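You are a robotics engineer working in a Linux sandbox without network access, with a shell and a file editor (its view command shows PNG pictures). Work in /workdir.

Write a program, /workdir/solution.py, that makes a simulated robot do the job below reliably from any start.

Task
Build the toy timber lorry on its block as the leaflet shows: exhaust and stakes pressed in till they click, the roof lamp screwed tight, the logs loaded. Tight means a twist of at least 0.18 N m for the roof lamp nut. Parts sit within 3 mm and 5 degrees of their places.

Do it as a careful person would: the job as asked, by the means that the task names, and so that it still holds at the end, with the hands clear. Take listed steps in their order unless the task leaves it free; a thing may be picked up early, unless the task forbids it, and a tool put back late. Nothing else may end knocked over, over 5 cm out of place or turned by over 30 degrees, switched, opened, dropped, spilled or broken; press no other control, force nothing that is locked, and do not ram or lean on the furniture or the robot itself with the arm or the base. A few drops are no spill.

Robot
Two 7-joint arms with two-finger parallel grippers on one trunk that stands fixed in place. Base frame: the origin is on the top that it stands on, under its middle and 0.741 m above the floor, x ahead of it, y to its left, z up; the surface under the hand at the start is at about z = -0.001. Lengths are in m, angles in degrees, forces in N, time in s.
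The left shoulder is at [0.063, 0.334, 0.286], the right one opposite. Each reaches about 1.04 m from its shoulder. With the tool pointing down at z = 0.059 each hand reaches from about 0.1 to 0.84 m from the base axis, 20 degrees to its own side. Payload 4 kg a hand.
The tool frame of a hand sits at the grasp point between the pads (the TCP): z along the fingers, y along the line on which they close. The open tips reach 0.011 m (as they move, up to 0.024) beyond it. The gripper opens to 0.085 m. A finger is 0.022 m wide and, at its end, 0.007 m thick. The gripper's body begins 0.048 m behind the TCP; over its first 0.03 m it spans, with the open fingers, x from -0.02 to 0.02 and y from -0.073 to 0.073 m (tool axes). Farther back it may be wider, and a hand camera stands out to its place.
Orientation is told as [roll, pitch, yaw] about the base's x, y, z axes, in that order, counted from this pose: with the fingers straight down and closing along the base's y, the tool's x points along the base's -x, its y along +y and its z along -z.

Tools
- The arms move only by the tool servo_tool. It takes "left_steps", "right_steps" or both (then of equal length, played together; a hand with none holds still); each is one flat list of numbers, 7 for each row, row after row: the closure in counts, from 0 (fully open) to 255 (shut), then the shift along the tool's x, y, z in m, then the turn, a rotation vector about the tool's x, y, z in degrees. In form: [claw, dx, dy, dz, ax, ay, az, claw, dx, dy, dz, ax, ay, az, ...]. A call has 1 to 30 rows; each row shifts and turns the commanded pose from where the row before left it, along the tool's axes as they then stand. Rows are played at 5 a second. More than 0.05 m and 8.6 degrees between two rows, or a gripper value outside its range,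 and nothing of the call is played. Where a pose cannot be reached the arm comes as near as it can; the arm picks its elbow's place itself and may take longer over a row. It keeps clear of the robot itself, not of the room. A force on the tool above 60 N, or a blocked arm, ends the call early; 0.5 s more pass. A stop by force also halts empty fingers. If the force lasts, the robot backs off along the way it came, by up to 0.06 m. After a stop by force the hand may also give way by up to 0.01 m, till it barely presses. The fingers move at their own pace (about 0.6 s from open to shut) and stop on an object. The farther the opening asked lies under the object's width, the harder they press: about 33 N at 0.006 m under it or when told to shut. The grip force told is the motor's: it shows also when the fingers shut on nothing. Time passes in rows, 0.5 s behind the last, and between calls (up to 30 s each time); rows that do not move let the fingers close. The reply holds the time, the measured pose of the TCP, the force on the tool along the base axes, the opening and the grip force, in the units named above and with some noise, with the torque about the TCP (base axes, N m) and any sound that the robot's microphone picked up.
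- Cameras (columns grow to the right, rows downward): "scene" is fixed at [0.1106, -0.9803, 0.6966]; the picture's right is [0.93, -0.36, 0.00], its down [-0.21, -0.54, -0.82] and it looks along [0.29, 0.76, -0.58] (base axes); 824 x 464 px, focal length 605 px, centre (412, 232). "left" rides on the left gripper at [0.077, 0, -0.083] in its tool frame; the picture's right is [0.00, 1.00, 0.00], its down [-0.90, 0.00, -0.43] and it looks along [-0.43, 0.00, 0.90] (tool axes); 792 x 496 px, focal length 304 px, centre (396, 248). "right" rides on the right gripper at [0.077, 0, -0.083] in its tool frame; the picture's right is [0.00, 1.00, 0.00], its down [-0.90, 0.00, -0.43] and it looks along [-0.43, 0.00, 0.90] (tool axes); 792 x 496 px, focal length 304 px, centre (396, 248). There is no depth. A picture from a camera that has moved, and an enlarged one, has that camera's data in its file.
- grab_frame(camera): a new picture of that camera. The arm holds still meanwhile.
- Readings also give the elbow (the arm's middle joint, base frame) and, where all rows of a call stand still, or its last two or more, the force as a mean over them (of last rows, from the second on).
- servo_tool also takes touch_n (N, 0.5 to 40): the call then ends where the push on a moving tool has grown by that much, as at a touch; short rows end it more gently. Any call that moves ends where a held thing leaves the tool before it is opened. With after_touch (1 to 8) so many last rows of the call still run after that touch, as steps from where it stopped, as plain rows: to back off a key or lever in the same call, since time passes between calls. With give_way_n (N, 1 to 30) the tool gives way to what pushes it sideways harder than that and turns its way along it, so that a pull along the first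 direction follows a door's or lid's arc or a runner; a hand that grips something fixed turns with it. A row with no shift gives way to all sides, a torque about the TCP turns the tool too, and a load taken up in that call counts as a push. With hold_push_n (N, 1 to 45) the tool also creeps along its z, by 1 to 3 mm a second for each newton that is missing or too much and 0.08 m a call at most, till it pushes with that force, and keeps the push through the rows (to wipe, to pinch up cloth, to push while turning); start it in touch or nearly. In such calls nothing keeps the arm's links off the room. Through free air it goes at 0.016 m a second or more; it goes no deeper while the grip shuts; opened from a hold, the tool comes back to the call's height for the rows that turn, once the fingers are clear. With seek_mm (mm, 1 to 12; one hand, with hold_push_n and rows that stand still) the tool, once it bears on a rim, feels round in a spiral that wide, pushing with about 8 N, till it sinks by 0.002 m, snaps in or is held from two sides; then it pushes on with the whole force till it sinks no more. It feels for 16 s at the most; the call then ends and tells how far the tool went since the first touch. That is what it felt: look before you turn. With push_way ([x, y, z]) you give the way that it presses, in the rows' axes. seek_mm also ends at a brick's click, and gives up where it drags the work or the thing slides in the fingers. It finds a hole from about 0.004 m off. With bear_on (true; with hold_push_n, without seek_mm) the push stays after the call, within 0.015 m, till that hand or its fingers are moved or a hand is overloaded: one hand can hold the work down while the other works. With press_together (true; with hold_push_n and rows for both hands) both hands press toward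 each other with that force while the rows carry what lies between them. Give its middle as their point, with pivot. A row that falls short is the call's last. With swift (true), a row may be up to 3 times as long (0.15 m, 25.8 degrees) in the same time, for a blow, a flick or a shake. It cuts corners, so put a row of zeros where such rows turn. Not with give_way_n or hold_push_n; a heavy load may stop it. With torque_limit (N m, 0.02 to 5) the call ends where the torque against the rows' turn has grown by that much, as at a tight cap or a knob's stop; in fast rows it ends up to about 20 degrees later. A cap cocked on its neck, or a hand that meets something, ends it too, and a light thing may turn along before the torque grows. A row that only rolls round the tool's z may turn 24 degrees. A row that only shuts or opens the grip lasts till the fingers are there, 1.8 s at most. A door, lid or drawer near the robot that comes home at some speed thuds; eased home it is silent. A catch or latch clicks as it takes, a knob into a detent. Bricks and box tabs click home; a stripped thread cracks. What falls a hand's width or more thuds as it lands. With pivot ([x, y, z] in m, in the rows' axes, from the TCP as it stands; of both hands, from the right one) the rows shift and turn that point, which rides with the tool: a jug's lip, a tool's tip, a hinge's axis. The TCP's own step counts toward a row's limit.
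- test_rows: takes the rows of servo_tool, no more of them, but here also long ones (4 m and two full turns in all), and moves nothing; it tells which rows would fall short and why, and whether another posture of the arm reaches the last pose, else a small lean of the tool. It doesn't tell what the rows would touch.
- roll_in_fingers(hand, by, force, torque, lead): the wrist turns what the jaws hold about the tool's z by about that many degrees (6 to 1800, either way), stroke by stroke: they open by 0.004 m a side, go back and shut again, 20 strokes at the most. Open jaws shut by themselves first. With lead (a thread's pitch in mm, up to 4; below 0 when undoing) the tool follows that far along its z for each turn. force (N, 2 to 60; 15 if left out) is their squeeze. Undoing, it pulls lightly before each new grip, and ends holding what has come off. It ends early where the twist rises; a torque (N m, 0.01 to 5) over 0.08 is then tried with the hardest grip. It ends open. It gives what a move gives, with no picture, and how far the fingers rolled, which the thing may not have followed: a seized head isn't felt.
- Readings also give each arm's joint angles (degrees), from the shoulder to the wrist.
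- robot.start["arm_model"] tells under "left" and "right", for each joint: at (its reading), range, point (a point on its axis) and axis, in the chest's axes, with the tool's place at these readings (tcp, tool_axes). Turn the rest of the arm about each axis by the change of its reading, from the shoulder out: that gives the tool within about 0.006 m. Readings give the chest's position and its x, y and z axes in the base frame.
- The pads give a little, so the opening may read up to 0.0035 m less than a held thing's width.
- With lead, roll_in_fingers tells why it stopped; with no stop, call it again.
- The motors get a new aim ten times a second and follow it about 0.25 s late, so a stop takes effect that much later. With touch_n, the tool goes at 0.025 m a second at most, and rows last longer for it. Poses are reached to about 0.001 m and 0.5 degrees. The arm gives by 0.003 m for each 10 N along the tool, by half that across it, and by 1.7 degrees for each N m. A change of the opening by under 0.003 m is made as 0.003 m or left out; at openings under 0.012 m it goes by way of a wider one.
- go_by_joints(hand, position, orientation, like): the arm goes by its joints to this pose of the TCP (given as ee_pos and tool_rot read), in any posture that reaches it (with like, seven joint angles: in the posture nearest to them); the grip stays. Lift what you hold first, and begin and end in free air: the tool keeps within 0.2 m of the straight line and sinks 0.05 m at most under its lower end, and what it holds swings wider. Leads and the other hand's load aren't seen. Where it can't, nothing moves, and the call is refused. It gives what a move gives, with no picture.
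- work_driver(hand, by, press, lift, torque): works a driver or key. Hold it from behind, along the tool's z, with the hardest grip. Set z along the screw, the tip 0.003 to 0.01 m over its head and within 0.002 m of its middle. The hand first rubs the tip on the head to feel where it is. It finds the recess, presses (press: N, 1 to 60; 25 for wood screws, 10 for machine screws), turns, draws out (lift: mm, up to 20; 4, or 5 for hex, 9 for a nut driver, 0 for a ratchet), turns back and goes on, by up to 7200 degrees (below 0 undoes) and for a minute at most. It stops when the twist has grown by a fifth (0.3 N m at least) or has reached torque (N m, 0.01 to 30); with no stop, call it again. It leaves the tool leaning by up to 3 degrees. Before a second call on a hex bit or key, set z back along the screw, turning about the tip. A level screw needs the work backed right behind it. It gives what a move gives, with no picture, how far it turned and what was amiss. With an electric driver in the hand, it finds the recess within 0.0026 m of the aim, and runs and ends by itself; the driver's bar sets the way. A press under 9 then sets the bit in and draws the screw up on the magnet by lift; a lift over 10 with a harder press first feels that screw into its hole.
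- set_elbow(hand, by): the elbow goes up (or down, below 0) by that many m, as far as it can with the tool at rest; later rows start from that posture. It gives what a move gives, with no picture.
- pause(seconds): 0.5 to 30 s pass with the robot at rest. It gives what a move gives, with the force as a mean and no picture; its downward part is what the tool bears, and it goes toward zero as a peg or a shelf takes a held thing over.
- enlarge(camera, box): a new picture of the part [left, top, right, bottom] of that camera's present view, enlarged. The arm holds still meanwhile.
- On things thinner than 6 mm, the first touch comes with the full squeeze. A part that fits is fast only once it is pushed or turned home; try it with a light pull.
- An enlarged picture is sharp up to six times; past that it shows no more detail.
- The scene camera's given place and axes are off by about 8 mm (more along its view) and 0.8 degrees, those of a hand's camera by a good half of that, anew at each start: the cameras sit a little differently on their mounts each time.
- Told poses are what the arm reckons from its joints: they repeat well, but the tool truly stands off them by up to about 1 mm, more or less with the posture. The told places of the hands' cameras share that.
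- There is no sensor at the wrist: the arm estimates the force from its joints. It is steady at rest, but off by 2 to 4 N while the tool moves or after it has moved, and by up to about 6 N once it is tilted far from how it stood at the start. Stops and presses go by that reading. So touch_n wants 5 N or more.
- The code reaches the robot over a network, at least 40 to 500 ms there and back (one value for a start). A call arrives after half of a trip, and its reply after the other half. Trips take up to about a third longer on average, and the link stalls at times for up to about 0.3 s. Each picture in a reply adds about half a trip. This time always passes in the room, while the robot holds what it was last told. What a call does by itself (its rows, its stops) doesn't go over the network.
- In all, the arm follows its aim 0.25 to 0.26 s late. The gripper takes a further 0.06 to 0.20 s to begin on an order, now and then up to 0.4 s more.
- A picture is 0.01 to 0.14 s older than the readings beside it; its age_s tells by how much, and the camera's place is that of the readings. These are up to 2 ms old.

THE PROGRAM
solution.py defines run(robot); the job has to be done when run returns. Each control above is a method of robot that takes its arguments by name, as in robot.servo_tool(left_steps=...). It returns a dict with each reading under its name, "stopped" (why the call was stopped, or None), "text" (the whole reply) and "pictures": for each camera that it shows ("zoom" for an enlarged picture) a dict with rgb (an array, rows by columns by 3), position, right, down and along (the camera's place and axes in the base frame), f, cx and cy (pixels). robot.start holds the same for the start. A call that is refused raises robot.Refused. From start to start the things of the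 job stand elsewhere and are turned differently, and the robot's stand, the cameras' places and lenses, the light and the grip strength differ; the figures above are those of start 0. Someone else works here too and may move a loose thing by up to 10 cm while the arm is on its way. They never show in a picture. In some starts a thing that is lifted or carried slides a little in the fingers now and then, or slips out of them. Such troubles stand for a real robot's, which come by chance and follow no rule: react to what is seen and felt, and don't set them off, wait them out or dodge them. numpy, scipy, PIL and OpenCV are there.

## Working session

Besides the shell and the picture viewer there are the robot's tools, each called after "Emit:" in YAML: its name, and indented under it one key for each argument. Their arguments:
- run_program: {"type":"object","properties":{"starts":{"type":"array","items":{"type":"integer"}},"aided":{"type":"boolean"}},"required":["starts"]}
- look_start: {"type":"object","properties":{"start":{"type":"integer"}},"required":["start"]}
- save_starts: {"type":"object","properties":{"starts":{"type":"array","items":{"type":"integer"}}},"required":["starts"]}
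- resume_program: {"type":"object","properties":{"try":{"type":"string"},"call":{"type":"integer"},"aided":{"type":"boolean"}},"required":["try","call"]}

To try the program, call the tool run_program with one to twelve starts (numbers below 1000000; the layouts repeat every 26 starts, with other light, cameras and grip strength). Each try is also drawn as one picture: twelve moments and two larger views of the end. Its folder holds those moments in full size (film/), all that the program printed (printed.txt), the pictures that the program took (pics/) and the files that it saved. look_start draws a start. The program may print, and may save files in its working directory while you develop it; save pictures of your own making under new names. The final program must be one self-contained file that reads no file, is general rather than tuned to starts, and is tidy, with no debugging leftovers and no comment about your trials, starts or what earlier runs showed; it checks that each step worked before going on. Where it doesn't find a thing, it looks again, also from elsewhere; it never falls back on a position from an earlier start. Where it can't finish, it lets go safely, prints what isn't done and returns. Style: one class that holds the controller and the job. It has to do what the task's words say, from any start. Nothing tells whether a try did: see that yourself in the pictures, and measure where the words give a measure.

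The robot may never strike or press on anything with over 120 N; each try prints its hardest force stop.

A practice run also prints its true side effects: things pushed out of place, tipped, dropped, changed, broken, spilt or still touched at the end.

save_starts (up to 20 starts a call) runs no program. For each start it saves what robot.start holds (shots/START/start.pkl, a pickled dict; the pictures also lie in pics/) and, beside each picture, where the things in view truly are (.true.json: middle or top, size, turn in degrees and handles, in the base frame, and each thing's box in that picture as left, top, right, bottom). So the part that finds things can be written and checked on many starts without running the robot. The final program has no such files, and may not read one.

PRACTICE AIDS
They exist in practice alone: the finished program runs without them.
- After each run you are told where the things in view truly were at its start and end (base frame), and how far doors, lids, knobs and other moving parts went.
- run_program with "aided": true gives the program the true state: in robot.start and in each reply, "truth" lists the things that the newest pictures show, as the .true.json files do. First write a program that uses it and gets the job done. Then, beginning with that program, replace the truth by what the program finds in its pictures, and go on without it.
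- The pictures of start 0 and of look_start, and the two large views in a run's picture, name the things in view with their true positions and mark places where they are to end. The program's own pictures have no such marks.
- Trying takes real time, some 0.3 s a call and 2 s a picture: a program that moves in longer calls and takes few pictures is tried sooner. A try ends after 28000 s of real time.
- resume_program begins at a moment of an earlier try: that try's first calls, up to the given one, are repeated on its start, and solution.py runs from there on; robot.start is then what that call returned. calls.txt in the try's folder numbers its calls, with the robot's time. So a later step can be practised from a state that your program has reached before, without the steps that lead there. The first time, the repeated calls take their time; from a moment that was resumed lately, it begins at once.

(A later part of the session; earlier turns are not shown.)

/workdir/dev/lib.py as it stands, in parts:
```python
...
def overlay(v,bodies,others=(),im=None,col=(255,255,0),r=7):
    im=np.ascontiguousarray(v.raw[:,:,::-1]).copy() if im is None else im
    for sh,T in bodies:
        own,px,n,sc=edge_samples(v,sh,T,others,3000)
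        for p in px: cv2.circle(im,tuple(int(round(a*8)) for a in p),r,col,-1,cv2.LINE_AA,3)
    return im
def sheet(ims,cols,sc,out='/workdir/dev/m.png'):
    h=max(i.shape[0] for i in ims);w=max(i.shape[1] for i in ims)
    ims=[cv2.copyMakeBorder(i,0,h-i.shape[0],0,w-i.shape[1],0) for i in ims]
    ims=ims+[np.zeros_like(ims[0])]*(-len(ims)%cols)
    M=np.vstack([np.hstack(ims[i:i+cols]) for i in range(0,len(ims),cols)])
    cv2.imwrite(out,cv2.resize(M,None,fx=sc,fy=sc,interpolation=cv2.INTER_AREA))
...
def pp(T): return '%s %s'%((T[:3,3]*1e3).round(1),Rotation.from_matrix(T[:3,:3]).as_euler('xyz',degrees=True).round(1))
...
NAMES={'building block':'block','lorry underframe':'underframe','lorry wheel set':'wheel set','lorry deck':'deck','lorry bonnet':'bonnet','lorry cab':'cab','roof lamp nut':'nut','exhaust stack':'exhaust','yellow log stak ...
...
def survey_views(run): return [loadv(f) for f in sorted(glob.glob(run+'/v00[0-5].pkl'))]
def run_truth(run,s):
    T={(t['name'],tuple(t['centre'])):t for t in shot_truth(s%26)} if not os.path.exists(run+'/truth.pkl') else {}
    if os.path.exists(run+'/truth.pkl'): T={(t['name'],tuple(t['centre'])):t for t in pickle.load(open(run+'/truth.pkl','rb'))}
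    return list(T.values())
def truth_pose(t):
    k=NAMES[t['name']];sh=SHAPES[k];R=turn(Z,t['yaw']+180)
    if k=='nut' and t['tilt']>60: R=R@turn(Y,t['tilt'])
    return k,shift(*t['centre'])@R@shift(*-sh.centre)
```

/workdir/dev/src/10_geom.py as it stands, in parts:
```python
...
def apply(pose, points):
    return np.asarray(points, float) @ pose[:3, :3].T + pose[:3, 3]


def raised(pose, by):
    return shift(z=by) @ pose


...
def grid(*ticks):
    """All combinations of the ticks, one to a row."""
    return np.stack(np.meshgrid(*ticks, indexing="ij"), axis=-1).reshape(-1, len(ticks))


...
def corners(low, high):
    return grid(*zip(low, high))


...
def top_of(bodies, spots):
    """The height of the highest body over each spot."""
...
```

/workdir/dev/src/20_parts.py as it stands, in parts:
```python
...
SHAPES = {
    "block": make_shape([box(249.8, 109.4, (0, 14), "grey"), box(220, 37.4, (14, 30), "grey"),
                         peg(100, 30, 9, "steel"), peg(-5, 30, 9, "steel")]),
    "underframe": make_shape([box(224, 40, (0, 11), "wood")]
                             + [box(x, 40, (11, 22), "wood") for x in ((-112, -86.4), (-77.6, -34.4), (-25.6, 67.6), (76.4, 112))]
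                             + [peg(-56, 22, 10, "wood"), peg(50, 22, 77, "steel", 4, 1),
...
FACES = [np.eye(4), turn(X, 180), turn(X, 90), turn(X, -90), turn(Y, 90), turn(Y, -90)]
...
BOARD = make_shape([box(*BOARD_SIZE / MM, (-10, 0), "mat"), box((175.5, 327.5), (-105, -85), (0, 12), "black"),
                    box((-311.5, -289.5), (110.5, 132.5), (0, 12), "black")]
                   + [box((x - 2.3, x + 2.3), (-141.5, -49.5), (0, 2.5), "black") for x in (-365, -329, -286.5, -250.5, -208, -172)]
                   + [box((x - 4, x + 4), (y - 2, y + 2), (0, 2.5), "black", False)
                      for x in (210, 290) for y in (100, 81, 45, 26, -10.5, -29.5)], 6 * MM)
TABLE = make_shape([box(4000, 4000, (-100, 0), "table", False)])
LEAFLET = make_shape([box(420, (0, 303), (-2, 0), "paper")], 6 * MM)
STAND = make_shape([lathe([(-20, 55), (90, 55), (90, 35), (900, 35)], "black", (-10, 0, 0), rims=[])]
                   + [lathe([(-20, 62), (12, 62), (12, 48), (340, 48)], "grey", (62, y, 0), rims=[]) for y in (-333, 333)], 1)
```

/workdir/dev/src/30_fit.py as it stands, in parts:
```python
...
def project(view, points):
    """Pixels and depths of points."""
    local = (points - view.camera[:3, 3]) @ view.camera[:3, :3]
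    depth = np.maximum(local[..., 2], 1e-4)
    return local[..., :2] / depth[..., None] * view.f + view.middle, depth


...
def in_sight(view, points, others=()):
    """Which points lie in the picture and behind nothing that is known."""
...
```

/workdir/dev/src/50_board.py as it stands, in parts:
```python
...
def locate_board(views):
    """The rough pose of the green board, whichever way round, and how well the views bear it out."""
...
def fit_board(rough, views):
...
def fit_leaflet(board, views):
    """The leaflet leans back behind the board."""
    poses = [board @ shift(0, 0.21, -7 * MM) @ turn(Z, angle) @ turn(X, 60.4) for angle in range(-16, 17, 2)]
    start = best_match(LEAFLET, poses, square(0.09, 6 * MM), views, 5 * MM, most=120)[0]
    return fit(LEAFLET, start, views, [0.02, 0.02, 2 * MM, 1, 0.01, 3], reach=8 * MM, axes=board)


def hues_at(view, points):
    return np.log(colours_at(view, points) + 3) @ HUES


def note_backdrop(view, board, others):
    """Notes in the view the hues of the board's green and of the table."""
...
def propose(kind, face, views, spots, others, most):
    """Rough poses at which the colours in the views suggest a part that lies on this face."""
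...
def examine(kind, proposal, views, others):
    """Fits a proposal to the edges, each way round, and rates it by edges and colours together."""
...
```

View /workdir/dev/m.png

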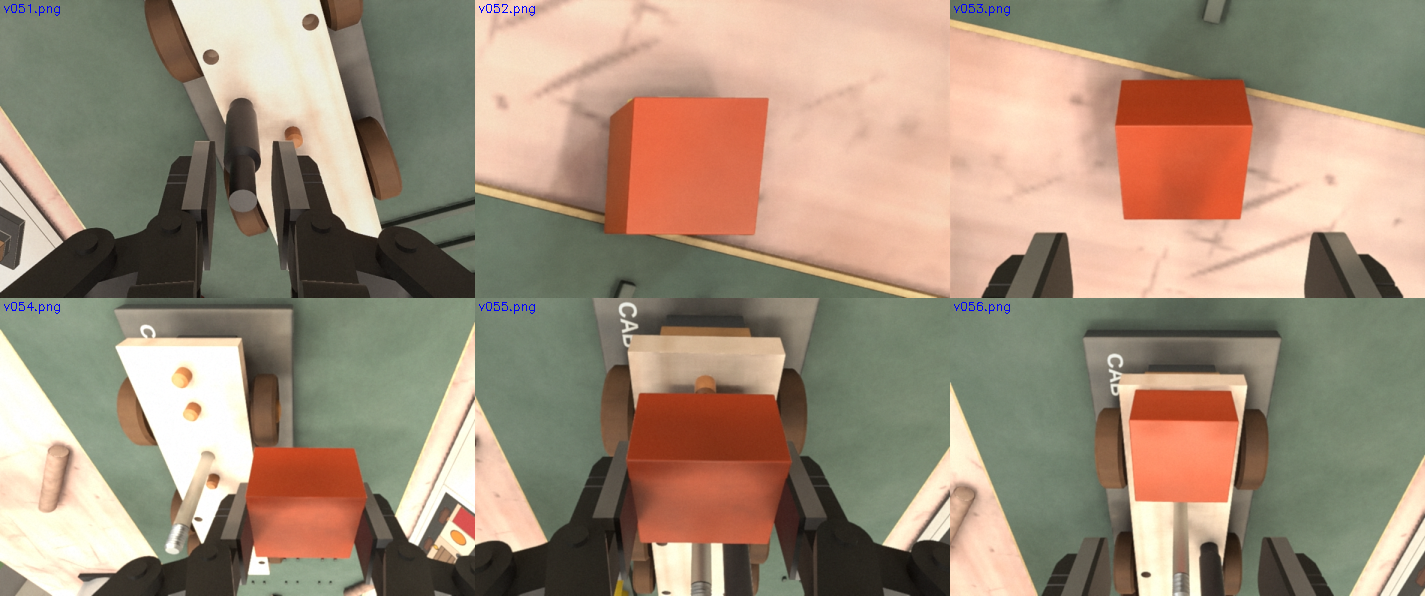

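```bash
cd /workdir/dev; cat > t21.py <<'E'
from lib import *
run='../runs/012_start2';s=2
V=survey_views(run);TT=[truth_pose(t) for t in run_truth(run,s) if t['name'] in NAMES]
B=fit_board(locate_board(V)[0],V).pose;L=fit_leaflet(B,V).pose
floor=[(TABLE,raised(B,-.01)),(BOARD,B)];others=[(STAND,np.eye(4)),(LEAFLET,L),(BOARD,B)]
for v in V: note_backdrop(v,B,others)
c=apply(B,corners([-.62,-.42,0],[.55,.45,0]));xs,ys=[np.arange(c[:,i].min(),c[:,i].max(),.003) for i in(0,1)]
spots=grid(xs,ys,[0]);spots[:,2]=np.minimum(top_of(floor,spots),B[2,3]);spots=spots.reshape(len(xs),len(ys),3)
T=[T for k,T in TT if k=='cab'][0];print(pp(T))
for p in propose('cab',FACES[0],V,spots,others,6):
    o=examine('cab',p,V,others);print('%.2f'%p[0],pp(p[1]),p[2],o and (pp(o.pose),o.share,o.colour))
ims=[]
for v in V:
    p=project(v,apply(T,[[0,0,.027]]))[0][0]
    if 0<p[0]<792 and 0<p[1]<496:
        print(v.name,in_sight(v,apply(T,SHAPES['cab'].box),others), hues_at(v,apply(T,[[0.01,0.01,.054],[0,.028,.01],[0,-.028,.01]]))-v.mat)
        ims.append(cv2.resize(cv2.getRectSubPix(overlay(v,[(SHAPES['cab'],T)],others,r=3),(200,200),tuple(map(float,p))),None,fx=2,fy=2))
sheet(ims,3,1)
E
python t21.py
```

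```text
[476. 216.   4.] [  0.   0. 107.]
0.69 [164.2 167.8  -7.4] [0. 0. 0.] 15 ('[160.1 178.6 -10.9] [ 0.5  0.9 91.6]', np.float64(0.4106444804957998), np.float64(0.1536199883195794))
0.56 [302.2 455.8  -7.4] [0. 0. 0.] 165 None
0.56 [-24.8 464.8  -7.4] [0. 0. 0.] 165 None
0.56 [224.2  38.8   2.6] [0. 0. 0.] 0 None
0.54 [-12.8 506.8  -7.4] [0. 0. 0.] 150 None
0.53 [479.2 212.8   2.6] [0. 0. 0.] 15 ('[476.3 214.9   2.1] [ -0.1   0.6 106.8]', np.float64(0.8508330994343891), np.float64(0.7490305511521461))
../runs/012_start2/v000 [ True  True  True  True  True  True  True  True] [[ 0.66  0.1  -0.09]
 [-0.88  0.77  0.52]
 [ 0.66  0.1  -0.1 ]]
../runs/012_start2/v001 [ True  True  True  True  True  True  True  True] [[ 0.6   0.1  -0.1 ]
 [ 0.59  0.09 -0.1 ]
 [-0.22  0.23  0.13]]
../runs/012_start2/v002 [ True  True  True  True  True  True  True False] [[ 0.9   0.13 -0.01]
 [-0.22  0.2   0.13]
 [ 0.89  0.13 -0.01]]
```

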